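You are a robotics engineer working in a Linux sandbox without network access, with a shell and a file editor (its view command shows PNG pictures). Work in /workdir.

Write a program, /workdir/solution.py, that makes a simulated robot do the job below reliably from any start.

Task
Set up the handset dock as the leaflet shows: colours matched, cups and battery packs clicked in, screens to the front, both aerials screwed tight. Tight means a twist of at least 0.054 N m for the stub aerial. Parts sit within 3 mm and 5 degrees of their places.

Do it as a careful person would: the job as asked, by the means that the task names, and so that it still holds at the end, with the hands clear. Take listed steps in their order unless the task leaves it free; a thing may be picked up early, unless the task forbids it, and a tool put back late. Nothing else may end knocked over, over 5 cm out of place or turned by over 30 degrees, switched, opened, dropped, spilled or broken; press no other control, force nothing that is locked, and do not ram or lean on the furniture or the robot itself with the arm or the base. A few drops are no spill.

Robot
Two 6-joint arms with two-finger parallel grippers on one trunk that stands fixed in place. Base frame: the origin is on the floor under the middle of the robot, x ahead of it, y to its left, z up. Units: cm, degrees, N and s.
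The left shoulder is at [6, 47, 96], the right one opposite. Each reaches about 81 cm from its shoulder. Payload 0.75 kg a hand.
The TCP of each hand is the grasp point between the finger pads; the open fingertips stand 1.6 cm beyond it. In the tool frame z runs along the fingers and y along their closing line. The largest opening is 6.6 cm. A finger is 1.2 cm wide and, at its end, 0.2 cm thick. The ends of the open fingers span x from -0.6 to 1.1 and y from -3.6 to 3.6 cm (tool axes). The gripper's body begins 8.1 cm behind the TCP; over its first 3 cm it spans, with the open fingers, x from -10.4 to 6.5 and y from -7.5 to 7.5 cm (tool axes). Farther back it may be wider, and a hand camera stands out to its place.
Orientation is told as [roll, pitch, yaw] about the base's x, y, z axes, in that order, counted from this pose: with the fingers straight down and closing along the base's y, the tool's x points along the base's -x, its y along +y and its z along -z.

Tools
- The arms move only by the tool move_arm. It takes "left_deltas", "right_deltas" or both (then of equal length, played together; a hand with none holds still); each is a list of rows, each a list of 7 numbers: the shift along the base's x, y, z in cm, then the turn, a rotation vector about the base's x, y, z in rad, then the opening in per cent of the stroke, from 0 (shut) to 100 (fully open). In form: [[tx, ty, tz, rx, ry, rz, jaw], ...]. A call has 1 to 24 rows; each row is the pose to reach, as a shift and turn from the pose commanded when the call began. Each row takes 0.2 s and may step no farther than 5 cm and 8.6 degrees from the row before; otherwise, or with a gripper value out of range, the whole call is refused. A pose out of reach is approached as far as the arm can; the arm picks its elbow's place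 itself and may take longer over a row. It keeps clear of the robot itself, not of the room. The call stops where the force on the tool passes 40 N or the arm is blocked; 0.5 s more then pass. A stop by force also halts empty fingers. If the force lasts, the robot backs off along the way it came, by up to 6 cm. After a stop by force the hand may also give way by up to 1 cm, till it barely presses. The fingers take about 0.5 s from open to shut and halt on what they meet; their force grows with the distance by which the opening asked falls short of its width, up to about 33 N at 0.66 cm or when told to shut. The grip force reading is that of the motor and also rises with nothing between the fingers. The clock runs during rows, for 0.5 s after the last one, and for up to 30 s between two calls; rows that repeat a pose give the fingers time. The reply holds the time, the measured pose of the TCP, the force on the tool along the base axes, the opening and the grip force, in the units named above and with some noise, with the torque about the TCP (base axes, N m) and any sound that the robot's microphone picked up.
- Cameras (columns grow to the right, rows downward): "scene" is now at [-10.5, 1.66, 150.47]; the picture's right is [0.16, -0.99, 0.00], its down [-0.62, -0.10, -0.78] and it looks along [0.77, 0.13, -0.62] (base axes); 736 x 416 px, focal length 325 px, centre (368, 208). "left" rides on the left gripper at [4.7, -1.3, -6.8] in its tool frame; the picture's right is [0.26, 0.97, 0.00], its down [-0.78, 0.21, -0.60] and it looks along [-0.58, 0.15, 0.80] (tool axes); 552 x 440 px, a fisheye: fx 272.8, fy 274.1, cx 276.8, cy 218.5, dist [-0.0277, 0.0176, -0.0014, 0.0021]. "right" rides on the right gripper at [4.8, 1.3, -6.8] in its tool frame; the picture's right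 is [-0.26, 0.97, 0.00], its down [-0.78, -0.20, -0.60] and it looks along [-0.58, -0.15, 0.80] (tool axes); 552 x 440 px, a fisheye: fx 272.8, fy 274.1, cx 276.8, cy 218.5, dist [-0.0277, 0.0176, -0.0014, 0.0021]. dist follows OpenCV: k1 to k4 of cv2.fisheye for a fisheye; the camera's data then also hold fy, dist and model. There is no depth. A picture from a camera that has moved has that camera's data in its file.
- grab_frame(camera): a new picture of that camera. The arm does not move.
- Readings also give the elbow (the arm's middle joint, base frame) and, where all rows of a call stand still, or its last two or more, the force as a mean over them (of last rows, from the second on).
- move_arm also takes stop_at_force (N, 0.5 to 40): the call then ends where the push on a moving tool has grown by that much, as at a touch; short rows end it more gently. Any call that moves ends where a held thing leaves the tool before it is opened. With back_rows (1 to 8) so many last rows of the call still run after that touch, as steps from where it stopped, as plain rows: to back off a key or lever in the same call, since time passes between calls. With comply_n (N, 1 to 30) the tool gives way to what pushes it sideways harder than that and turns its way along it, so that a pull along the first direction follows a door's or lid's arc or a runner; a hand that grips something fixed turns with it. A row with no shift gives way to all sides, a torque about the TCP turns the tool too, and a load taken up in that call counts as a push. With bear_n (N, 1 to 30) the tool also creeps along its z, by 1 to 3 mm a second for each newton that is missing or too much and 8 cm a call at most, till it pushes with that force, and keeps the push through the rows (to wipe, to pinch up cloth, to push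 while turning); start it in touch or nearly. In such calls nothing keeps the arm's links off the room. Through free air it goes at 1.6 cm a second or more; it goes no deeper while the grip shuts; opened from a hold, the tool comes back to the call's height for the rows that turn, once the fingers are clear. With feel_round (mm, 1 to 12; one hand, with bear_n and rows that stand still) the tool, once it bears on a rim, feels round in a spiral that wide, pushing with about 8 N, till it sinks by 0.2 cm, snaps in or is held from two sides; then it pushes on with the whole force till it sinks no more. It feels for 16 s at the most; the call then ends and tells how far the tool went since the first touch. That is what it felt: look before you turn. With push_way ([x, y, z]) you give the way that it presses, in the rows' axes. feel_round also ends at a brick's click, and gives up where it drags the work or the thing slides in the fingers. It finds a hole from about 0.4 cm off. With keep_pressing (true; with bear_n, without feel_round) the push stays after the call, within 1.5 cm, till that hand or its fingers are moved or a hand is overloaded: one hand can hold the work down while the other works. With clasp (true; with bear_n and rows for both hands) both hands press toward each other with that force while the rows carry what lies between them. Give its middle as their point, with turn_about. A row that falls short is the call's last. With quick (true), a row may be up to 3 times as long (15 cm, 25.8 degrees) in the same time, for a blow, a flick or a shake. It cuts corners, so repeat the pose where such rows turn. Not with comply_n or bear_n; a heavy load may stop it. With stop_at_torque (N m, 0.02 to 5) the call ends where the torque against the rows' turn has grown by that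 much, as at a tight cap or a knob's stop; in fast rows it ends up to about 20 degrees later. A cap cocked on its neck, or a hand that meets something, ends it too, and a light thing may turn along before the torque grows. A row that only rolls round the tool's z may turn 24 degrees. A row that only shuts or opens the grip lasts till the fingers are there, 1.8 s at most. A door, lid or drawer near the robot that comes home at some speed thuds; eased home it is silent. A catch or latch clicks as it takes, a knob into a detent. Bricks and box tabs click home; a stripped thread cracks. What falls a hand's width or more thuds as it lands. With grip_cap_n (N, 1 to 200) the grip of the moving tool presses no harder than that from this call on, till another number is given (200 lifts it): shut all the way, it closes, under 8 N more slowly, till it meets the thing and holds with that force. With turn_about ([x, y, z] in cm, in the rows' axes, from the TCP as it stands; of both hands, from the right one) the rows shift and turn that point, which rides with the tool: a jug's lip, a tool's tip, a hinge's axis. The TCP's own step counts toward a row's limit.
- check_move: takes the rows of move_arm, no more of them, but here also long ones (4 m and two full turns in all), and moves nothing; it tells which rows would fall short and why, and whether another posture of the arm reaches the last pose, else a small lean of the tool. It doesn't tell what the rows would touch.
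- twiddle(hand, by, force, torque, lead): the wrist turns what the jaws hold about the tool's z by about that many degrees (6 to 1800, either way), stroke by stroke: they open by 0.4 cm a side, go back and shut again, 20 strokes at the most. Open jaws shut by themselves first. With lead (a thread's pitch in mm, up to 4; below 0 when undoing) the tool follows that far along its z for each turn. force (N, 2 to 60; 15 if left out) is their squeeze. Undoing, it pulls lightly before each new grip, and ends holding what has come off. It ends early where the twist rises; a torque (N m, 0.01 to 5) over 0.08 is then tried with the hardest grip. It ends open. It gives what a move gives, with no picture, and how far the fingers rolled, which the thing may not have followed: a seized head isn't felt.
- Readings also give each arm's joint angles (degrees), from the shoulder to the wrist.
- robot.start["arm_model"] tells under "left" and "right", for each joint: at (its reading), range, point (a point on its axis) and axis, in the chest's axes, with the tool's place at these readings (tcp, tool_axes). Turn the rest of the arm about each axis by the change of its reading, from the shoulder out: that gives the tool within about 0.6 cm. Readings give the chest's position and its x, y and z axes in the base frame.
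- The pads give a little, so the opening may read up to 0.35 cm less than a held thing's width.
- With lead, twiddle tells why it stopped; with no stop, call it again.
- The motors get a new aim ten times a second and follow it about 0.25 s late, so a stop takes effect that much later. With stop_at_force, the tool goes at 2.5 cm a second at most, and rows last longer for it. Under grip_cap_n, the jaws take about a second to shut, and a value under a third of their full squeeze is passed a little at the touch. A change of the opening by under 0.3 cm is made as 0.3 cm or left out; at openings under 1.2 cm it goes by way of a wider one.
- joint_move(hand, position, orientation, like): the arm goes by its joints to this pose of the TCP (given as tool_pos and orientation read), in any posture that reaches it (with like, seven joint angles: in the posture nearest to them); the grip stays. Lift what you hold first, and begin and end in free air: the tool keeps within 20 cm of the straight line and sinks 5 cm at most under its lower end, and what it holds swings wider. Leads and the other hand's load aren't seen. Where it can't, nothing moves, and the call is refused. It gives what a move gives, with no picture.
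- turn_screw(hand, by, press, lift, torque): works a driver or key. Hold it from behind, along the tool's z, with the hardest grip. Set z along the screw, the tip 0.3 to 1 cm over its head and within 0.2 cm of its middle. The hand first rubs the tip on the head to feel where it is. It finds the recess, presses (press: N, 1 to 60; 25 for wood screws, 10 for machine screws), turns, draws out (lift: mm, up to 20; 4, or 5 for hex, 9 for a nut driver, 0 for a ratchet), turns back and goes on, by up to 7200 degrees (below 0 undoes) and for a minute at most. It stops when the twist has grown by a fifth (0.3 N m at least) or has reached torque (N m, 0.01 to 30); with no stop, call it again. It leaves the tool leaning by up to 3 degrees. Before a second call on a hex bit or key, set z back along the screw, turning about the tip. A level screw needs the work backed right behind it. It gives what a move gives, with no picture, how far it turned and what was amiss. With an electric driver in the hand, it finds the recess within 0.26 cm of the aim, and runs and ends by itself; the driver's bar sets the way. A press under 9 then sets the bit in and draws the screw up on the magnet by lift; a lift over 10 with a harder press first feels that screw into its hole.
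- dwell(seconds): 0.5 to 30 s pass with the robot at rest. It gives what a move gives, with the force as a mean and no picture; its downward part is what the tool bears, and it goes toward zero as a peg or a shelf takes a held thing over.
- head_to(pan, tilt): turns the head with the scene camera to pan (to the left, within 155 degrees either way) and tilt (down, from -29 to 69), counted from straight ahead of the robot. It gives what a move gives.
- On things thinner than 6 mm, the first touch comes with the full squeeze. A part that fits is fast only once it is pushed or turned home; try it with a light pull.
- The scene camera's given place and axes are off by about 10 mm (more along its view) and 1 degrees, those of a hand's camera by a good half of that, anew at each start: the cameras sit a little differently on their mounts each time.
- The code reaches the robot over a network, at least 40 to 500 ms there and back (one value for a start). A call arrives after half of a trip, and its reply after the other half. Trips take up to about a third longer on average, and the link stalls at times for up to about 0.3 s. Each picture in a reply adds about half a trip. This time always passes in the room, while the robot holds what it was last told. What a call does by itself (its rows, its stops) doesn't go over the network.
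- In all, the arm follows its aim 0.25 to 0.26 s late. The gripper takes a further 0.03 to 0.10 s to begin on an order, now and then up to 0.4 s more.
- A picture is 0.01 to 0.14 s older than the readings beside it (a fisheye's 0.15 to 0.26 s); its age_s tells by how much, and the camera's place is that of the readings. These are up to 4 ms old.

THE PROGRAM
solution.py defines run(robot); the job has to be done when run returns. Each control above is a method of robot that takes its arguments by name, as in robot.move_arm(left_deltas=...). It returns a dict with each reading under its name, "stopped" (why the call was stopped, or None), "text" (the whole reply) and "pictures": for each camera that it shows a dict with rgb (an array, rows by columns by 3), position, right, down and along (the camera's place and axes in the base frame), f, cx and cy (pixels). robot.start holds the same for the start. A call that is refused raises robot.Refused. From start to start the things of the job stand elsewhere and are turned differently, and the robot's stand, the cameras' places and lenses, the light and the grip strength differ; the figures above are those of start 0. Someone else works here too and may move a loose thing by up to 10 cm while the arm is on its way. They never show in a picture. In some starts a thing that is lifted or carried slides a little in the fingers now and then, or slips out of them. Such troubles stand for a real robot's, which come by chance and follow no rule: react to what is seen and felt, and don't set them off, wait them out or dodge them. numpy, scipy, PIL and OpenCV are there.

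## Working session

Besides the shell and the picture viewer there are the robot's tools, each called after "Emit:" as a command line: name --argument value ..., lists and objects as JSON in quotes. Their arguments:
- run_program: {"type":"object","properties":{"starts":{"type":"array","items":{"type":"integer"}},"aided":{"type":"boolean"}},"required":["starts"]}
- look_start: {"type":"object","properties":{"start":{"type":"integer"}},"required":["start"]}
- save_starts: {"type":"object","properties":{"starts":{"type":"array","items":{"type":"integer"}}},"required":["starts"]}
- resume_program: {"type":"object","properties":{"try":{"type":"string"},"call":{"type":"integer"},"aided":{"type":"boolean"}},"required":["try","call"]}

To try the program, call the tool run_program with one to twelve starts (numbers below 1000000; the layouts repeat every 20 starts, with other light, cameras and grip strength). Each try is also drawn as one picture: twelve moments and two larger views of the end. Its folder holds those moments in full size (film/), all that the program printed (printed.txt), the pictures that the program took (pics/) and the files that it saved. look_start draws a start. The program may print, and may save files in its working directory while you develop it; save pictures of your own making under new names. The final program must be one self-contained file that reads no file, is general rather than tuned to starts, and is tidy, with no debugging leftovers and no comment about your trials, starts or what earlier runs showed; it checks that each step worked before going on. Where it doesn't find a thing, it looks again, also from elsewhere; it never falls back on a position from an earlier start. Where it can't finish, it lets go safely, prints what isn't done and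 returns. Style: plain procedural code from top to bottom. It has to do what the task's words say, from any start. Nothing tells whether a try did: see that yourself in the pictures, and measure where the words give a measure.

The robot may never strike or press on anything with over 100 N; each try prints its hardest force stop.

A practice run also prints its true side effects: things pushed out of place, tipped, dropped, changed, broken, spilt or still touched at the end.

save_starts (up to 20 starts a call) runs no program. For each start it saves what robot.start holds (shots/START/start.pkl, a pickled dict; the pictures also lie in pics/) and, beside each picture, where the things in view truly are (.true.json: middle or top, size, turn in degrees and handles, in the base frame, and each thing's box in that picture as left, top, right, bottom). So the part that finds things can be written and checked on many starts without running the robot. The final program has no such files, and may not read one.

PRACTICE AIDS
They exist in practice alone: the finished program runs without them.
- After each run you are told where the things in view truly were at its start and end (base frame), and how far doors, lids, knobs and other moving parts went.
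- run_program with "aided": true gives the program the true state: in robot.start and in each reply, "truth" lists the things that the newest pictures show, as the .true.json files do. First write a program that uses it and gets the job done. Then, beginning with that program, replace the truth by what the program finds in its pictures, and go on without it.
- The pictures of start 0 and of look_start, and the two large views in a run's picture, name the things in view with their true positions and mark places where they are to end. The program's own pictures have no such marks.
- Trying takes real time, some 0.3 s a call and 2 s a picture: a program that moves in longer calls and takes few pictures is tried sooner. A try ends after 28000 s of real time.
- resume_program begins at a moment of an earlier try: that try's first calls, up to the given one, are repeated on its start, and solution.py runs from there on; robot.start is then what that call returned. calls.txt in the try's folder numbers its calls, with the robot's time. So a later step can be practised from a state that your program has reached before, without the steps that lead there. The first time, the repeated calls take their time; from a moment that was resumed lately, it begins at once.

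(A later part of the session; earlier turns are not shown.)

```bash
cd /workdir; cat src/d_motion.py
```

```text
# ---------------------------------------------------------------- room to move

# Space off the board that is left to the leaflet, to whatever lies at the sides, and to the robot's stand.
KEEP_OUT = [(shift(41, 5, 0), np.array([19, 35, 30])), (shift(18, 67, 0), np.array([42, 20, 5])),
            (shift(18, -67, 0), np.array([42, 20, 7])), (shift(-47, 0, 0), np.array([23, 80, 10]))]


def fill(low, high, radius):
    """Spheres (x, y, z, radius) that fill a box."""
    low, high = np.add(low, radius), np.subtract(high, radius)
    counts = np.ceil(np.maximum(high - low, 0) / (1.5 * radius) - 0.01).astype(int) + 1
    centres = grid(*[np.linspace(a, b, n) if n > 1 else [(a + b) / 2] for a, b, n in zip(low, high, counts)])
    return np.c_[centres, np.full(len(centres), radius)]


def spheres_of(thing, largest):
    return fill(thing["middle"] - thing["half"], thing["middle"] + thing["half"], min(thing["half"].min(), largest))


def hand_spheres():
    """Spheres in tool axes; the last column tells to which side each goes when the fingers open."""
    finger = []
    for z in (1.4, 0.9, 0.3, -0.4, -1.2, -2.2, -3.4, -4.8, -6.6):
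        half, inner, outer = (np.interp(-z, -FINGER[:, 0], FINGER[:, k]) for k in (1, 2, 3))
        finger.append(fill([PAD[0] - half, inner, z], [PAD[0] + half, outer, z], (outer - inner) / 2))
    finger = np.vstack(finger)
    body = np.vstack([fill([-2.4, -7.7, -11.1], [2.8, 7.7, -8.0], 1.55), fill([-10.6, -2.4, -13], [-5.6, 2.4, -8.4], 1.4),
                      fill([3.6, -2.2, -9.4], [6.7, 2.2, -6.3], 1.2), fill([-6, -2, -14], [4, 2, -10], 2),
                      fill([-3.2, -3.2, -23], [3.2, 3.2, -10], 3.2)])
    return np.vstack([np.c_[spheres, np.full(len(spheres), side)]
                      for spheres, side in ((finger, 1), (finger * [1, -1, 1, 1], -1), (body, 0))])


HAND_SPHERES = hand_spheres()
HAND_SLOP = 0.1 * norm(HAND_SPHERES[:, :3] - 1.5 * Z)     # farther from the fingertips, more room is wanted


def other_hand(hand):
    return HANDS[hand == "left"]


def load_of(hand):
    return [thing for thing in parts() if rides_on(thing, hand)]


def hand_at(poses, gaps):
    """The centres of the hand's spheres at these tool poses and openings."""
    return apply(poses, HAND_SPHERES[:, :3] + np.multiply.outer(np.multiply.outer(gaps, HAND_SPHERES[:, 4] / 2), Y))


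def arm_spheres(hand, joints, gap):
    """Centres and radii of spheres over hand and forearm, for each row of joint angles."""
    base = ARM[hand]["base"]
    elbow, wrist, pose = links(joints + ARM[hand]["offset"])
    forearm = apply(base, wrist[:, None] + np.linspace(0.1, 1, 7)[:, None] * (elbow - wrist)[:, None])
    return np.concatenate([hand_at(base @ pose, gap), forearm], 1), np.r_[HAND_SPHERES[:, 3], [3.5] * 7]


def blocks_of(things):
    """The things as boxes: the pose of the middle and half the size."""
    blocks = []
    for thing in things:
        pose = where(thing)
        if thing["name"] == "dock":
            blocks.append((pose @ shift(0, 0, DOCK_TOP / 2), thing["half"] * [1, 1, 0] + DOCK_TOP / 2 * Z))
            blocks += [(pose @ shift(x, y, DOCK_TOP), np.array([0.5, 0.5, STUD_HEIGHT])) for x, y in STUDS.values()]
        else:
            blocks.append((pose @ shift(*thing["middle"]), thing["half"]))
    return blocks


def room(centres, radii, wanted, blocks):
    """For each row of spheres, the smallest gap to the blocks as a share of the gap wanted; 1 at most."""
    least = np.ones(len(centres))
    lowest, highest = (centres - (radii + wanted)[:, None]).min(1), (centres + (radii + wanted)[:, None]).max(1)
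    for pose, half in blocks:
        reach = np.abs(pose[:3, :3]) @ half
        near = np.flatnonzero(((lowest < pose[:3, 3] + reach) & (highest > pose[:3, 3] - reach)).all(1) & (least > -1))
        outside = np.abs((centres[near] - pose[:3, 3]) @ pose[:3, :3]) - half
        gaps = norm(np.maximum(outside, 0)) + np.minimum(outside.max(2), 0) - radii
        least[near] = np.minimum(least[near], (gaps / wanted).min(1))
    return least


def hand_room(poses, gaps, things):
    """The room that the hand has among the things when it works at these poses."""
    centres, body = hand_at(poses, gaps), HAND_SPHERES[:, 4] == 0
    return np.minimum(room(centres, HAND_SPHERES[:, 3], 0.3 + HAND_SLOP, blocks_of(things)),
                      room(centres[:, body], HAND_SPHERES[body, 3], HAND_SLOP[body], KEEP_OUT))


def thing_room(thing, poses, wanted):
    """The room that the thing has in these poses among the other things."""
    spheres = spheres_of(thing, 1.3)
    others = [other for other in placed() if other["kind"] != "ground" and other is not thing and not rides_on(other, thing["name"])]
    return room(apply(poses, spheres[:, :3]), spheres[:, 3], np.full(len(spheres), wanted), blocks_of(others))


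def travel_room(hand, joints, gap):
    """The room that the arm and its load have when they pass through these joint angles."""
    load, other = load_of(hand), other_hand(hand)
    centres, radii = arm_spheres(hand, joints, gap)
    wanted = 4 + np.r_[HAND_SLOP, [2] * 7]
    for thing in load:
        spheres = spheres_of(thing, 0.9)
        carried = apply(tool(hand, joints) @ inv(tool(hand)) @ where(thing), spheres[:, :3])
        centres, radii, wanted = np.concatenate([centres, carried], 1), np.r_[radii, spheres[:, 3]], np.r_[wanted, [4.5] * len(spheres)]
    blocks = blocks_of(thing for thing in placed() if not rides_on(thing, hand)) + KEEP_OUT
    if not all(is_placed(thing) for thing in parts()):
        blocks.append((shift(0, 0, 0), np.array([40, 70, 13])))
    others, sizes = arm_spheres(other, sensed(other)[None], opening(other))
    blocks += [(shift(*point), np.full(3, size + 1)) for point, size in zip(others[0, ::2], sizes[::2]) if size > 1]
    return room(centres, radii, wanted, blocks)


# ---------------------------------------------------------------- moving

def call(tool_name, **arguments):
    """Tells whether the robot took the call and went through with it."""
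    try:
        reply = getattr(LINK["robot"], tool_name)(**arguments)
    except LINK["robot"].Refused as refusal:
        print("Refused:", refusal)
        return False
    LINK["reading"] = reply
    LINK["clicks"] += any(word in line for line in reply["text"].splitlines() if "heard" in line for word in ("snap", "click"))
    dev_call(tool_name, arguments, reply)  # DEV
    return not reply["stopped"] and "out of reach" not in reply["text"]


def dense(path, step=3.5):
    """The path of joint angles with enough points put between for the tool to make only small steps."""
    points = [path[:1]]
    for start, end in zip(path, path[1:]):
        poses = links(np.linspace(start, end, 9))[2]
        length = norm(np.diff(poses[:, :3, 3], axis=0)).max() / step
        swing = Rotation.from_matrix(poses[1:, :3, :3] @ np.swapaxes(poses[:-1, :3, :3], 1, 2)).magnitude().max() / 0.125
        points.append(np.linspace(start, end, 2 + int(8 * max(length, swing)))[1:])
    return np.vstack(points)


def send(hand, path, rest=0, **options):
    """Commands the joints along the path. Tells whether the robot went through with it."""
    arm = ARM[hand]
    path = np.array([arm["aim"], *path] + [path[-1]] * rest)
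    path[1:, 2], path[1:, 4] = np.maximum(path[1:, 2], np.radians(23)), np.maximum(path[1:, 4], np.radians(10))
    path = dense(path)[1:]
    for piece in np.array_split(path, (len(path) + 23) // 24):
        start = links(arm["aim"])[2]
        rows = [[*between(start, pose).tolist(), 100 * arm["jaw"] / WIDEST] for pose in links(piece)[2]]
        if not call("move_arm", **{hand + "_deltas": rows}, **options):
            arm["aim"], arm["astray"] = aim_for(hand, sensed(hand)), True
            return False
        arm["aim"] = piece[-1]
    return True


def set_aim(hand, joints):
    """Goes to these joint angles by an absolute command, after which the robot's aim is known for sure."""
    pose = SHOULDER[hand] @ links(joints)[2]
    angles = Rotation.from_matrix(pose[:3, :3] @ STRAIGHT_DOWN).as_euler("xyz", degrees=True)
    like = np.insert(np.degrees(joints * JOINT_SIGNS[hand]), 2, 0)
    if call("joint_move", hand=hand, position=pose[:3, 3].tolist(), orientation=angles.tolist(), like=like.tolist()):
        ARM[hand].update(aim=joints, astray=False)


def grip(hand, width, **options):
    ARM[hand]["jaw"] = float(np.clip(width, 0, WIDEST))
    return send(hand, [ARM[hand]["aim"]], 1, **options)


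def route(hand, goal, gap):
    """The least risky way to the goal on which the arm first rises by its shoulder and at last sinks by it."""
    start, shoulder = sensed(hand), np.eye(6)[1]
    rises = grid(*[[0, 0.1, 0.22, 0.36, 0.55]] * 2)
    best = np.inf, None
    for first, second in rises[np.argsort(rises.sum(1))]:
        path = np.array([start, start - first * shoulder, goal - second * shoulder, goal])
        if best[0] > 0.1 * (first + second):
            risk = (np.exp(6 - 6 * travel_room(hand, dense(path, 1.8), gap)) - 1).sum() / 400
            best = min(best, (risk + 0.1 * (first + second), path), key=lambda pair: pair[0])
    return best[1]


def aim_for(hand, joints):
    """The aim that makes the joints settle at these angles, but for their play."""
    heights = links(joints[..., None, :] + 1e-5 * np.eye(7, 6))[2][..., 2, 3]
    return joints + SAG * (heights[..., :6] - heights[..., 6:]) / 1e-5 + ARM[hand]["bias"]


def learn_bias(hand, start, least):
    """Learns how far off their aim the joints settle; those that came more than the least angle have used up their play."""
    arm, here = ARM[hand], sensed(hand)
    lag = arm["aim"] - aim_for(hand, here)
    play = np.where(np.abs(here - start) > least, PLAY * np.sign(here - start), np.clip(lag, -PLAY, PLAY))
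    arm["bias"] = arm["bias"] + 0.25 * np.clip(lag - play, -0.012, 0.012)


def travel(hand, goal, jaw=None):
    """Goes through free air to these joint angles. Tells whether it got there."""
    arm = ARM[hand]
    if not np.isfinite(goal).all():
        return False
    if arm["astray"]:
        arm["bias"] = np.zeros(6)
        set_aim(hand, aim_for(hand, sensed(hand)) - 0.02 * np.eye(6)[1])
    arm.update(base=arm["stand"], jaw=arm["jaw"] if jaw is None else jaw)
    way = route(hand, goal, max(arm["jaw"], opening(hand)))
    path, trailing, origin = [], np.zeros(6), way[0]
    for start, end, step in zip(way, way[1:], (2, 3.5, 2)):
        if norm(end - start) > 0:
            moving = np.abs(end - start) > CLOSE_ENOUGH
            trailing, origin = np.where(moving, PLAY * np.sign(end - start), trailing), np.where(moving, start, origin)
            path += list(aim_for(hand, dense(np.array([start, end, end]), step)[1:]) + trailing)
    went = send(hand, path or [arm["aim"]], 1)
    if went:
        learn_bias(hand, origin, 0.03)
    return went


def park(hand):
    if np.abs(sensed(hand) - PARKED).max() > 0.1:
        travel(hand, PARKED)


def give_for(hand, force, point):
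    """How far beyond their place the joints must be aimed for the tool to push with this force at this point."""
    joints = sensed(hand)
    poses = tool(hand, np.vstack([joints, joints + 1e-5 * np.eye(6)]))
    places = apply(poses, apply(inv(poses[0]), point)) / 100
    return (places[1:] - places[0]) / 1e-5 @ force / STIFFNESS


def nudge(hand, target, push=None, point=None, step=1.0, rest=1):
    """One straight move to the target that allows for the play in the joints; in touch, with a push (N) at a point."""
    start, here = sensed(hand), tool(hand)
    way = between(here, target)
    count = 1 + int(max(norm(way[:3]) / step, norm(way[3:]) / (0.08 * step)))
    path = joints_for(hand, moved(here, np.outer(np.arange(1, count + 1) / count, way), here[:3, 3]))
    path = path[path[:, 2] > min(np.radians(25), start[2])] - start
    if not len(path):
        return False
    give = 0 if push is None else give_for(hand, np.asarray(push, float), target[:3, 3] if point is None else point)
    side = np.sign(path[-1] + give) * (np.abs(path[-1] + give) > CLOSE_ENOUGH)
    went = send(hand, aim_for(hand, start + path) + give + PLAY * side, rest)
    if went and push is None:
        learn_bias(hand, start, 1.5 * CLOSE_ENOUGH)
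    return went


def sweep(hand, poses, push=np.zeros(3), **options):
    """Takes the tool through these close poses, the first of which is about where it is, with a push (N) at the pads."""
    joints = joints_for(hand, poses[1:])
    if not np.isfinite(joints).all():
        return False
    trailing = [np.clip(ARM[hand]["aim"] - aim_for(hand, sensed(hand)), -PLAY, PLAY)]
    for step in np.diff([sensed(hand), *joints], axis=0):
        trailing.append(np.clip(trailing[-1] + 4 * step, -PLAY, PLAY))
    return send(hand, aim_for(hand, joints) + trailing[1:] + give_for(hand, push, apply(tool(hand), PAD)), **options)


def settle(hand, target, within, tries, point=PAD, upright=0.5):
    """Nudges till a point of the tool is within so many cm of its target; errors in height count by `upright`."""
    for attempt in range(tries + 1):
        error = between(tool(hand), target, point)
        if norm(error[:3] * [1, 1, upright]) < within and norm(error[3:]) < 0.008 + 0.05 * within:
            return True
        if attempt == tries or not nudge(hand, target):
            return False


def descend(hand, target, within=0.12):
    """Comes straight down on the target from above it. Tells whether nothing was in the way."""
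    height = tool(hand)[2, 3] - target[2, 3]
    settle(hand, lifted(target, height), 2 * within, 3, upright=0.2)
    for stop in np.linspace(height, 0.3, 2 + int(height / 2.2))[1:]:
        if not nudge(hand, lifted(target, stop)):
            return False
        if tool(hand)[2, 3] - target[2, 3] > stop + 0.9:
            bias = ARM[hand]["bias"]
            nudge(hand, lifted(target, stop))
            if tool(hand)[2, 3] - target[2, 3] > stop + 0.9:
                ARM[hand]["bias"] = bias
                return False
        settle(hand, lifted(target, stop), 2.5 * within, 2, upright=0)
    return True


def rise(hand, height):
    """Goes straight up, or as far as the arm reaches."""
    target = lifted(tool(hand), height)
    nudge(hand, lifted(tool(hand), min(height, 1.5)), step=0.5)
    return nudge(hand, target, step=1.5, rest=1)


# ---------------------------------------------------------------- looking about

def viewpoints(hand, point, nearest, farthest, count=900):
    """Joint angles from which the hand's camera has a clear view of the point, with their costs and the camera's places."""
    lean = np.c_[RANDOM.normal(0, 0.5, (count, 2)), np.zeros(count)]
    axes = rot(lean) @ turn(Z, RANDOM.uniform(0, 360, count))[:, :3, :3] @ STRAIGHT_DOWN
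    eye, distance = ARM[hand]["mount"][:3, 3], RANDOM.uniform(nearest, farthest, count)
    poses = frame(axes, point) @ frame(place=-eye - np.outer(distance, unit(np.array([-0.33, -0.04 * eye[1], 1]))))
    joints, eyes = joints_for(hand, poses), apply(poses, eye)
    cost = strain(joints)
    keep = np.flatnonzero(np.isfinite(cost) & (eyes[:, 2] - point[2] > 0.3 * distance))
    keep = keep[travel_room(hand, joints[keep], WIDEST) >= 0.8]
    scene = [(thing, pose) for thing, pose in present_scene() if (np.abs(apply(inv(pose), point) - thing["middle"]) > thing["half"] + 0.3).any()]
    keep = keep[cast(scene, point, unit(eyes[keep] - point))["depth"] > distance[keep]]
    return joints[keep], cost[keep], eyes[keep]


def look_at(point, hands=HANDS, distances=(15, 24), unlike=(), steep=1):
    """A picture of the point by whichever of the hands can best take it, from another side than these pictures."""
    choices = []
    for hand in hands:
        joints, cost, eyes = viewpoints(hand, point, *distances)
        cost = cost + 0.25 * np.abs(joints - sensed(hand)).max(1) + 0.04 * norm(eyes - point) - steep * unit(eyes - point)[:, 2]
        for picture in unlike:
            cost += 4 * np.maximum(unit(eyes - point) @ unit(picture["pose"][:3, 3] - point) - 0.5, 0)
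        if len(cost):
            choices.append((cost.min(), hand, joints[cost.argmin()]))
    if not choices:
        return []
    _, hand, joints = min(choices, key=lambda choice: choice[0])
    park(other_hand(hand))
    travel(hand, joints, WIDEST)
    return [look(hand)]


def find_dock():
    """The dock's pose in the robot's base frame, or None."""
    tilts = [(0, 52), (0, 42), (20, 50), (-20, 50), (0, 62)]
    for pan, tilt in tilts:
        call("head_to", pan=pan, tilt=tilt)
        picture = grab("scene")

        def score(poses):
            return dock_likeness(picture, inv(picture["pose"]) @ poses)
        guesses = grid(np.arange(24, 76, 1.5), np.arange(-30, 31, 2.0), [70, 75, 80], [-24, -12, 0, 12, 24])
        poses = frame(place=guesses[:, :3]) @ turn(Z, guesses[:, 3])
        scores = np.concatenate([score(some) for some in np.array_split(poses, 10)])
        pose, merit = climb(score, poses[np.argsort(-scores)[:8]], [1, 1, 2, 0, 0, 0.08], np.zeros(3))
        picture["pose"] = inv(pose) @ picture["pose"]
        camera = fit([picture], THINGS["dock"], FIXED, 2, leeway([2, 2, 3], [0.3, 0.3, 4]))[0]
        dev_note("dock", merit, pose[:3, 3], THINGS["dock"]["support"], (given_pose(picture) @ inv(camera))[:3, 3])  # DEV
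        if merit > 0.6 and THINGS["dock"]["support"] > 0.4:
            return given_pose(picture) @ inv(camera)
    return None


def relocate_dock():
    """Looks at the dock from afar, in case it has been moved. Tells whether it was seen."""
    pictures = []
    for _ in range(4):
        pictures += look_at(centre(THINGS["dock"]), HANDS, (28, 36), pictures)
        if pictures and track(pictures[-1], THINGS["dock"], leeway([2, 2, 0.01], [0.05, 0.05, 5])):
            dev_note("DOCK", between(np.eye(4), where(THINGS["dock"])))  # DEV
            return True
    return False


def solve_arm(hand, shots, base):
    """Fits the arm's base, its joints' offsets and its camera's mount to where the camera was seen to be."""
    joints, cameras = (np.array(column) for column in zip(*shots))
    spread = np.r_[2, 2, 2, 0.015, 0.015, 0.04, 0.03, 0.03, 0.03, 0.06, 0.06, 0.06, 0.4, 0.4, 0.6, 0.007, 0.007, 0.007]

    def model(values):
        values = values * spread
        return dict(base=moved(base, values[:6], np.zeros(3)), offset=values[6:12],
                    mount=MOUNT[hand] @ frame(rot(values[15:]), values[12:15]))

    def misfit(values):
        arm = model(values)
        error = arm["base"] @ links(joints + arm["offset"])[2] @ arm["mount"] @ inv(cameras)
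        return np.r_[np.c_[error[:, :3, 3] / 0.06, Rotation.from_matrix(error[:, :3, :3]).as_rotvec() / 0.004].ravel(), values]
    values = least_squares(misfit, np.zeros(18)).x
    values = least_squares(misfit, values, loss="soft_l1").x
    ARM[hand].update(model(values), stand=model(values)["base"])
    dev_note("arm", hand, len(shots), "rms", np.sqrt((misfit(values)[:-18].reshape(-1, 6) ** 2).mean(0)), values * spread)  # DEV
    return np.abs(misfit(values)[:-18]).reshape(-1, 6).max(1)


def calibrate(hand):
    """Views the dock from many postures. Returns the pictures, or None if the arm could not be pinned down."""
    dock, base, shots, pictures, tried = THINGS["dock"], ARM[hand]["base"], [], [], [PARKED]
    side = 1 if hand == "left" else -1
    for attempt in range(22):
        point = np.array([0, side * RANDOM.uniform(-3, 12), DOCK_TOP + 1.5])
        joints, cost, eyes = viewpoints(hand, point, 22, 32)
        if not len(joints):
            continue
        novelty = norm((joints[:, None] - tried) * [3, 1.5, 1.5, 1, 1.5, 0.6]).min(1) * min(attempt / 2, 1)
        cost += 0.5 * np.abs(joints - sensed(hand)).max(1) - 2 * novelty - 3 * np.minimum(unit(eyes - point)[:, 2], 0.8)
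        tried.append(joints[cost.argmin()])
        travel(hand, tried[-1], WIDEST)
        picture = look(hand)
        if len(shots) < 5:
            spread, wrist = np.array([1.5, 1.5, 1.5, 0.07, 0.07, 0.07]), apply(picture["pose"], -8 * Z)
            guesses = moved(picture["pose"], RANDOM.normal(size=(3000, 6)) * spread, wrist)
            picture["pose"], _ = climb(lambda poses: dock_likeness(picture, inv(poses)), guesses, spread / 2, 25 * Z, 7)
        camera = fit([picture], dock, FIXED, 10, leeway(2, 4))[0]
        dev_note("view", np.degrees(picture["joints"]), dock["support"], dock["shown"])  # DEV
        if dock["support"] > 0.55 and dock["shown"] > 200:
            shots.append((picture["joints"], camera))
            pictures.append(picture)
            misfits = solve_arm(hand, shots, base)
            if len(shots) > 5 and misfits.max() > 6:
                del shots[misfits.argmax()], pictures[misfits.argmax()]
                misfits = solve_arm(hand, shots, base)
            if len(shots) >= 10 and misfits.max() <= 6:
                for picture, (_, camera) in zip(pictures, shots):
                    picture["pose"] = camera
                return pictures
    return None
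```

```bash
cd /workdir; cat src/e_a_plan.py src/e_b_handle.py
```

```text
# ---------------------------------------------------------------- planning grasps

# For each kind: closing axis, width, the point between the pads, how far the fingertips reach past it, and a cost.
GRIPS = dict(
    handset=[(Y, 5.2, (0, 0, z), 0.7, 0.06 * abs(z - 6.5)) for z in (3, 5, 7, 9, 11)],
    cup=[(X, 3.8, (0, y, 2.2), 0.6, 0.3 * abs(y)) for y in (-1.5, 0, 1.5)] + [(X, 3.8, (0, 0, 2.1), 0.1, 0.7)]
    + [(Z, 4.2, (0, y, 2.1), 0.5, 0.7) for y in (-2.85, 2.85)] + [(Y, 6.2, (0, 0, 2.1), 0.6, 1.5)],
    pack=[(Y, 4.2, (1.55, 0, z), 0.65, 0.3 * abs(z)) for z in (-1.5, 0, 1.5)]
    + [(Y, 4.2, (1.15, 0, z), 0.15, 1.0) for z in (-1.5, 1.5)],
    stylus=[(Y, 0.98, (0, 0, 9.0), 0.7, 0.1), (Y, 0.74, (0, 0, 6.8), 0.7, 0.03), (Y, 0.74, (0, 0, 5), 0.7, 0), (Y, 0.74, (0, 0, 6), 0.1, 0.7)],
    aerial=[(Y, 1.08, (0, 0, z), 0.7, 0.04 * abs(z - 6)) for z in (7.6, 6)] + [(Y, 1.08, (0, 0, 5.5), 0.2, 0.7)])

STROKE_JAW = 2.4


def grasps_of(thing):
    """Tool poses in the thing's axes, with the widths, the openings to come with, and the costs."""
    poses, widths, costs = [], [], []
    for closing, width, point, past, cost in GRIPS[thing["kind"]]:
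        for side in (closing, -closing):
            along = np.roll(closing, 1)
            axes = turn(closing, np.arange(0, 360, 15)) @ frame(np.c_[np.cross(side, along), side, along])
            poses += list(shift(*point) @ axes @ shift(-PAD[0], 0, past - FINGER[0, 0]))
            widths, costs = widths + [width] * len(axes), costs + [cost] * len(axes)
    poses, widths = np.array(poses), np.array(widths)
    jaws = np.minimum(widths + 2.4, WIDEST)
    own = hand_room(where(thing) @ poses, jaws, [other for other in placed() if other is thing or rides_on(other, thing["name"])])
    keep = own > 0.25
    return dict(pose=poses[keep], width=widths[keep], jaw=jaws[keep], cost=(costs + (1 - own) ** 2)[keep])


def spins_of(thing):
    """The turns that leave the thing looking the same."""
    return turn(Z, np.arange(0, 360, 15 if thing["is_rod"] else 360))


def hover_height(thing, poses, tools):
    """How far above these tool poses the fingertips, and the thing in them, are clear of what they work on."""
    top = apply(poses, corners(thing))[..., 2].max(-1)
    return np.maximum(top - apply(tools, FINGER[0, 0] * Z)[..., 2] + 1.5, 4.5)


def rate(hand, thing, tools, jaws, heights, straightest=35):
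    """What it costs the hand to work on the thing at these tool poses and come from so far above them."""
    cost = np.full(len(tools), np.inf)
    index = np.flatnonzero(tools[:, 2, 2] < 0.2)
    cost[index] = strain(joints_for(hand, tools[index]), straightest) + 0.15 * (1 + tools[index, 2, 2])
    index = np.flatnonzero(np.isfinite(cost))
    cost[index] += 0.3 * strain(joints_for(hand, lifted(tools[index], heights[index])), 26)
    index = np.flatnonzero(np.isfinite(cost))
    others = [other for other in placed() if other is not thing and not rides_on(other, thing["name"])]
    for some in np.array_split(index, 1 + len(index) // 3000):
        space = hand_room(tools[some], jaws[some], others)
        cost[some] += np.where(space > 0.2, 2 * (1 - space) ** 2, np.inf)
    return cost


def rate_grasps(hand, thing, poses, grasps):
    """For each pose of the thing and each grasp, the least cost, and the pose spun so as to have it."""
    spun = poses[:, None, None] @ spins_of(thing)[:, None]
    tools = spun @ grasps["pose"]
    shape = tools.shape[:3]
    cost = rate(hand, thing, tools.reshape(-1, 4, 4), np.broadcast_to(grasps["jaw"], shape).ravel(),
                hover_height(thing, spun, tools).ravel()).reshape(shape)
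    return cost.min(1), spun[np.arange(len(poses))[:, None], cost.argmin(1), 0]


def free_arcs(hand, aerial, pose, grasps):
    """For each grasp, the widest arc through which the hand can turn the aerial: its anticlockwise end and its width (degrees)."""
    tools = pose @ turn(Z, np.arange(0, 360, 5))[:, None] @ grasps["pose"]
    count = tools.size // 16
    free = rate(hand, aerial, tools.reshape(-1, 4, 4), np.full(count, STROKE_JAW), np.full(count, 4.5)).reshape(72, -1) < 1.6
    runs = np.zeros((144, free.shape[1]), int)
    for k, row in enumerate([*free, *free]):
        runs[k] = row * (runs[k - 1] + 1)
    return 5 * runs.argmax(0), 5 * np.clip(runs.max(0) - 1, 0, 24)


def view_cost(hand, grasps):
    """What it costs to aim a rod's end, which the hand's camera has to see past the fingertips."""
    end, tips = (point - ARM[hand]["mount"][:3, 3] for point in (inv(grasps["pose"])[:, :3, 3], FINGER[0, 0] * Z))
    clear = np.degrees(np.arctan2(end[:, 0], end[:, 2]) - np.arctan2(tips[0], tips[2]))
    return np.where(clear < 9, 5, 0.012 * np.abs(clear - 22))


def free_stations(thing):
    """Poses in which the thing could be set down on the board for a new grasp, and their costs."""
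    poses, costs = [], []
    for up, cost in RESTS[thing["kind"]]:
        if cost is not None:
            yaws = [0] if thing["is_rod"] and up is Z else np.arange(0, 360, 30)
            some = resting(thing, up, grid([-12.5, 0], np.arange(-36, 37, 6.0), yaws))
            keep = (ground_height(apply(some, corners(thing)) * 1.02) == 0).all(1) & (thing_room(thing, some, 2.2) >= 1)
            poses += list(some[keep])
            costs += [cost] * keep.sum()
    return np.array(poses).reshape(-1, 4, 4), np.array(costs)


def plan(thing, goal):
    """The first move on the cheapest way to bring the thing to the goal, setting it down for new grasps if need be.

    Returns the hand, the grasp, the poses to take it from and to, and whether that is the goal; None if there is no way.
    """
    grasps = grasps_of(thing)
    poses, rest_costs = np.array([where(thing), goal]), np.zeros(2)
    for with_stations in (False, True):
        if with_stations:
            poses, rest_costs = (np.concatenate(pair) for pair in zip((poses, rest_costs), free_stations(thing)))
        costs, spun = (np.stack(column, 1) for column in zip(*[rate_grasps(hand, thing, poses, grasps) for hand in HANDS]))
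        costs = costs + grasps["cost"] / 2
        for pose in thing["failed"]:
            costs[:2] += 0.6 * (norm((grasps["pose"] - pose).reshape(-1, 16)) < 0.5)
        costs[1] = 1.5 * costs[1] + 0.8 * grasps["cost"] + 0.4 * (1 + (goal @ grasps["pose"])[:, 2, 2])
        for side, hand in enumerate(HANDS if thing["is_rod"] else ()):
            costs[1, side] += view_cost(hand, grasps)
            if thing["kind"] == "aerial":
                end, width = free_arcs(hand, thing, goal, grasps)
                costs[1, side] += 90 / (width + 1)
                spun[1, side] = goal @ turn(Z, end - 0.2 * width)
        to_go = np.full(len(poses), np.inf)
        to_go[1] = 0
        for _ in range(3 * with_stations):
            onward = (costs + to_go[:, None, None]).min(0)
            to_go[2:] = (costs[2:] + onward).min((1, 2)) + 1.5 + rest_costs[2:]
        total = costs[0] + costs + (to_go + 0.01 * norm(poses[:, :3, 3] - poses[0, :3, 3]))[:, None, None]
        if total.min() < 2:
            break
    if not np.isfinite(total.min()):
        return None
    stop, side, k = np.unravel_index(total.argmin(), total.shape)
    grasp = {key: value[k] for key, value in grasps.items()}
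    dev_note("plan", thing["name"], HANDS[side], "total", total.min(), "pick", costs[0, side, k], "place", costs[stop, side, k], "to", apply(poses[stop], thing["middle"]), poses[stop][2, :3], "grasp", apply(grasp["pose"], PAD), "dir", (spun[0, side, k] @ grasp["pose"])[:3, 2], (spun[stop, side, k] @ grasp["pose"])[:3, 2], np.degrees(joints_for(HANDS[side], spun[stop, side, k] @ grasp["pose"])).round())  # DEV
    return HANDS[side], grasp, spun[0, side, k], spun[stop, side, k], stop == 1


def plan_pinch(handset):
    """How to pinch the standing handset with its pack, or None.

    Returns the hand, its poses (in the handset's axes) to come down in and to pinch in, and the height to come from.
    Where the arm is too short for a square pinch, it comes down askew and the handset leans towards it in its cup.
    """
    leans = np.array([(0, pitch) for pitch in range(-20, 21, 5)] + [(7, pitch) for pitch in (-5, -2.5, 0, 2.5)])
    rolls = np.arange(-60, 61, 2.5)
    variant, y, z, roll, flip = grid(np.arange(len(leans)), [-0.7, 0, 0.7], [0, 0.3, 0.6, 1.3], rolls, [-90, 90]).T
    lean, pitch = leans[variant.astype(int)].T
    poses = turn(Y, -lean) @ frame(place=np.c_[np.full(len(y), 0.5), y, BAY_MIDDLE + z]) @ turn(X, roll) @ turn(Y, pitch)
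    poses = poses @ turn(Z, flip) @ frame(STRAIGHT_DOWN) @ shift(*-PAD)
    tools, jaws = where(handset) @ poses, np.full(len(poses), WIDEST)
    own, heights = hand_room(tools, jaws, [handset] + riders(handset)), hover_height(handset, where(handset), tools)
    to_enter = 0.5 * (pitch / 20) ** 2 + 0.1 * np.hypot(y, z) + np.where((own > 0.25) & (lean == 0), (1 - own) ** 2, np.inf)
    to_pinch = (pitch / 4) ** 2 + 0.5 * (lean / 7) ** 2 + 2 * y ** 2 + np.where((z < 1) & (np.abs(pitch) <= 5), 4 * z ** 2, np.inf)
    to_enter, to_pinch = (np.reshape([cost + rate(hand, handset, tools, jaws, above, 31) for hand in HANDS], (2, -1, 2 * len(rolls)))
                          for cost, above in ((to_enter, heights), (to_pinch, 0 * heights)))
    total = to_enter.min(1) + to_pinch.min(1)
    side, k = np.unravel_index(total.argmin(), total.shape)
    entry, pinch = (k + total.shape[1] * cost[side, :, k].argmin() for cost in (to_enter, to_pinch))
    dev_note("pinch", handset["name"], HANDS[side], total.min(), "entry", pitch[entry], y[entry], z[entry], "pinch", lean[pinch], pitch[pinch], y[pinch], z[pinch], "roll", roll[k], np.degrees(joints_for(HANDS[side], np.array([lifted(tools[entry], heights[entry]), tools[entry], tools[pinch]]))[:, 2]).round())  # DEV
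    return (HANDS[side], poses[entry], poses[pinch], heights[entry]) if np.isfinite(total.min()) else None


# ---------------------------------------------------------------- handling parts

def forget(thing):
    if is_placed(thing):
        thing["last_seen"] = where(thing)
    thing.update(on=None, at=None)
    dev_note("FORGET", thing["name"])  # DEV


def look_for(thing, near):
    """Looks about a place from one side after another till it is clear how the thing lies. Returns the pictures if it was found."""
    pictures, margin = [], 0
    for _ in range(4):
        if margin < 0.25:
            pictures += look_at(np.r_[near, 2], HANDS, (22, 32), pictures)
            margin = search(thing, pictures, near - 14, near + 14) if len(pictures) > 1 else 0
            near = centre(thing)[:2] if margin else near
    dev_note("FOUND", thing["name"], near, margin, margin and centre(thing), margin and where(thing)[2, :3])  # DEV
    return pictures if margin else []


def sightings(thing):
    """Looks over the whole table. Returns the likeliest places at which the thing's colour shows, those on the board first."""
    pictures, places = [], []
    for x, y in grid([-12, 8], [-36, -18, 0, 18, 36]):
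        pictures += look_at(np.array([x, y, 2.0]), HANDS, (26, 36), pictures[-1:])
    images = [evidence(picture, thing) for picture in pictures]
    for low, high in ((BOARD_LOW, BOARD_HIGH), ((-23, -55), (30, 55))):
        for pose, merit in rough_guesses(thing, pictures, images, low, high)[:3]:
            place = apply(pose, thing["middle"])[:2]
            if merit > 0.03 and all(norm(place - other) > 8 for other in places):
                places.append(place)
    return places


def find(thing):
    """Looks for a thing where it was last seen and then all over the table, and sees whether a loose pack still lies in it."""
    forget(thing)
    last_places = [] if thing["last_seen"] is None else [apply(thing["last_seen"], thing["middle"])[:2]]
    for attempt in range(3):
        for place in sightings(thing) if attempt else last_places:
            pictures = look_for(thing, place)
            for pack in [pack for pack in riders(thing) if pictures and not is_clicked(pack)]:
                before = pack["at"]
                fit(pictures, pack, leeway(0.2, 2), 4)
                pack["at"] = before
                if centre(pack)[2] < ground_height(centre(pack)) or (pack["shown"] > 40 and not is_confirmed(pack)):
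                    forget(pack)
            if pictures:
                return True
    return False


def holds(hand, thing):
    return thing["on"] == hand and opening(hand) > min(0.8 * thing["half"].min(), 0.3)


def is_in_place(picture, host):
    """Sees where the dock or a handset on the board lies now. Tells whether nothing speaks against its being about where it was."""
    if host is THINGS["dock"]:
        return track(picture, host, DOCK_LEEWAY) or not is_refuted(host)
    if track(picture, host, SLIDING) is False:
        forget(host)
    return is_placed(host)


def inspect(hand, thing, host=None):
    """Sees how the thing lies in the fingers, and where the thing lies that is to take it. Tells whether both are about as expected."""
    if not holds(hand, thing):
        return False
    picture = look(hand)
    if track(picture, thing, leeway([0.25, 0.08, 0.25], [1.5, 4, 1.5], tool(hand)[:3, :3]), 3.5) is False:
        return False
    return host is None or is_in_place(picture, host)


def pick(hand, thing, grasp):
    """Takes the thing with this grasp and lifts it. Tells whether the hand then holds it."""
    planned = where(thing) @ grasp["pose"]
    height = hover_height(thing, where(thing), planned)
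    park(other_hand(hand))
    if not travel(hand, joints_for(hand, lifted(planned, height)), grasp["jaw"]):
        return False
    for is_down in (False, True):
        if track(look(hand), thing, rest_leeway(thing, where(thing)), 1 if is_down else 3) is False:
            thing["failed"].append(grasp["pose"])
            forget(thing)
            break
        target = min(where(thing) @ spins_of(thing) @ grasp["pose"], key=lambda pose: norm(between(planned, pose)[3:]))
        error = between(planned, target, PAD)
        if norm(error[:3]) > (0.6 if is_down else 1.0) or norm(error[3:]) > 0.2:
            break
        planned = target
        if not is_down and not descend(hand, lifted(target, 0.1), 0.2):
            thing["failed"].append(grasp["pose"])
            break
        if is_down:
            settle(hand, target, 0.13, 5, upright=0.7)
            grip(hand, 0, grip_cap_n=200)
            if abs(opening(hand) + 0.1 - grasp["width"]) > 0.35:
                thing["failed"].append(grasp["pose"])
                grip(hand, grasp["jaw"])
                break
            error, across = between(target, tool(hand), PAD), tool(hand)[:3, 1]
            error = np.r_[across * (error[:3] @ across), error[3:] - across * (error[3:] @ across)]
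            attach(thing, hand, moved(target @ inv(grasp["pose"]), error, apply(target, PAD)))
            rise(hand, height)
            return True
    dev_note("NOPICK", thing["name"], opening(hand))  # DEV
    rise(hand, planned[2, 3] + height - tool(hand)[2, 3])
    return False


def drag_clear(thing):
    """Draws a thing that lies too close to others for a grasp a little into the open, under the shut fingertips."""
    pose, above = where(thing), centre(thing) + 20 * Z
    surface = above[2] - cast(present_scene(), above, -Z[None])["depth"][0]
    top = np.r_[above[:2], max(surface, apply(pose, corners(thing))[:, 2].max() - 1)]
    if top[2] > ground_height(top) + 5 or thing_room(thing, pose[None], 5)[0] >= 1:
        return False
    steps = apply(turn(Z, np.arange(0, 360, 30)), 4 * X)
    space = sum(thing_room(thing, frame(place=share * steps) @ pose, 5) for share in (0.3, 1)) + (ground_height(top + 1.6 * steps) >= 0)
    step = shift(*steps[space.argmax()])
    lean, heading, spin = grid([0, 20], np.arange(0, 360, 45), np.arange(0, 360, 30)).T
    tools = shift(*top) @ turn(Z, heading) @ turn(Y, lean) @ turn(Z, spin) @ frame(STRAIGHT_DOWN) @ shift(-PAD[0], 0, -FINGER[0, 0])
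    shut, heights = np.zeros(len(tools)), np.full(len(tools), 4.5)
    costs = np.array([sum(rate(hand, thing, some, shut, heights) for some in (tools, step @ tools)) for hand in HANDS])
    if not np.isfinite(costs.min()):
        return False
    side, k = np.unravel_index(costs.argmin(), costs.shape)
    hand, target = HANDS[side], tools[k]
    dev_note("DRAG", thing["name"], hand, top, step[:3, 3], costs.min(), lean[k])  # DEV
    park(other_hand(hand))
    if travel(hand, joints_for(hand, lifted(target, 4.5)), 0) and descend(hand, target, 0.25):
        for pose in (target, step @ target):
            nudge(hand, pose, -4 * Z, step=0.4)
            dev_note("     dragged", between(pose, tool(hand)), LINK["reading"][hand + "_contact_force"])  # DEV
    rise(hand, 4.5)
    forget(thing)
    return True


def come_down(hand, host, target, height, jaw):
    """Brings the open hand from so far above down to the pose target(), which goes with the host. Tells whether it got there."""
    park(other_hand(hand))
    if not travel(hand, joints_for(hand, lifted(target(), height)), jaw):
        return False
    if not is_in_place(look(hand), host) or not descend(hand, target(), 0.25):
        return False
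    settle(hand, target(), 0.2, 4)
    return True


def carry(hand, thing, pose):
    """Brings the held thing over this pose. Tells whether it got there with it."""
    target = pose @ inv(thing["at"])
    height = hover_height(thing, pose, target)
    for share in (1, 1, 0.85, 0.7):
        joints = joints_for(hand, lifted(target, share * height))
        if holds(hand, thing) and np.isfinite(strain(joints, 20)) and travel(hand, joints):
            return holds(hand, thing)
    return False


def let_go(hand, thing, jaw, onto=None):
    """Eases the hand, opens it and draws it up."""
    nudge(hand, tool(hand), push=np.zeros(3))
    height = hover_height(thing, where(thing), tool(hand))
    attach(thing, onto)
    grip(hand, jaw)
    rise(hand, height)


def put_down(hand, thing, pose, jaw):
    """Sets the held thing, which hangs over this pose, down in it."""
    target = pose @ inv(thing["at"])
    descend(hand, lifted(target, 0.3), 0.25)
    settle(hand, lifted(target, 0.4), 0.2, 3, apply(inv(target), apply(pose, thing["middle"]) * [1, 1, 0]))
    for depth in (0, 0.15, 0.4, 0.7):
        before = tool(hand)[2, 3] - target[2, 3]
        nudge(hand, lifted(target, -depth), push=np.zeros(3))
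        dev_part("down", hand, thing, pose)  # DEV
        after = tool(hand)[2, 3] - target[2, 3]
        if after < -0.1 or (depth > 0 and before - 0.03 < after < 0.3):
            break
    was_held = holds(hand, thing)
    let_go(hand, thing, jaw)
    set_pose(thing, shift(*(centre(thing) - apply(pose, thing["middle"])) * [1, 1, 0]) @ pose)
    if not was_held:
        forget(thing)


def set_aside(hand, thing, jaw):
    """Frees the hand: sets the thing down on the board if it is still held, and else notes that it is lost."""
    dev_note("ASIDE", thing["name"], opening(hand))  # DEV
    poses, costs = free_stations(thing)
    for fall in (0, 0.5, 1, 1.5):
        if holds(hand, thing) and len(poses):
            rated, spun = rate_grasps(hand, thing, lifted(poses, fall), dict(pose=inv(thing["at"])[None], jaw=np.array([jaw])))
            total = costs + rated[:, 0] + 0.2 * norm((spun[:, 0] - where(thing))[:, :3, :3].reshape(-1, 9))
            if np.isfinite(total).any() and carry(hand, thing, spun[total.argmin(), 0]):
                inspect(hand, thing)
                put_down(hand, thing, spun[total.argmin(), 0], jaw)
                if fall:
                    forget(thing)
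                return
    forget(thing)
    grip(hand, WIDEST)


def give_up(hand, thing, grasp):
    """Sets the thing aside, so that it can be taken in another way, and makes sure of the dock's place."""
    thing["failed"].append(grasp["pose"])
    set_aside(hand, thing, grasp["jaw"])
    relocate_dock()


def has_stayed(hand, thing, seat, weights, within):
    """Looks, from elsewhere too if need be, whether the thing that was let go is within so many cm of its seat."""
    host, pictures, seen = THINGS[thing["on"]], [look(hand)], None
    for attempt in range(3):
        if attempt:
            pictures += look_at(centre(thing), [hand], unlike=pictures)
        set_pose(thing, seat())
        track(pictures[-1], host, DOCK_LEEWAY if host["name"] == "dock" else SLIDING)
        if track(pictures[-1], thing, weights):
            seen = where(thing)
            dev_part("LEFT", hand, thing, seat())  # DEV
            if (np.abs(apply(inv(seat()) @ seen, corners(thing)) - corners(thing)) < within).all():
                set_pose(thing, seat())
                return True
    if seen is None:
        forget(thing)
    else:
        attach(thing, None, seen)
    return False


def fetch(thing, goal_of, host=None):
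    """Brings a loose thing over its goal in the host. Returns the hand that holds it there, the grasp and the goal, or None."""
    for _ in range(12):
        if not all(other is None or is_placed(other) or find(other) for other in (thing, host)) or goal_of() is None:
            return None
        move = plan(thing, goal_of())
        if move is None:
            if drag_clear(thing):
                continue
            return None
        hand, grasp, start, stop, is_goal = move
        set_pose(thing, start)
        if not pick(hand, thing, grasp):
            continue
        if not carry(hand, thing, stop) or not inspect(hand, thing, host if is_goal else None):
            give_up(hand, thing, grasp)
        elif is_goal:
            return hand, grasp, stop
        else:
            put_down(hand, thing, stop, grasp["jaw"])
    return None
```

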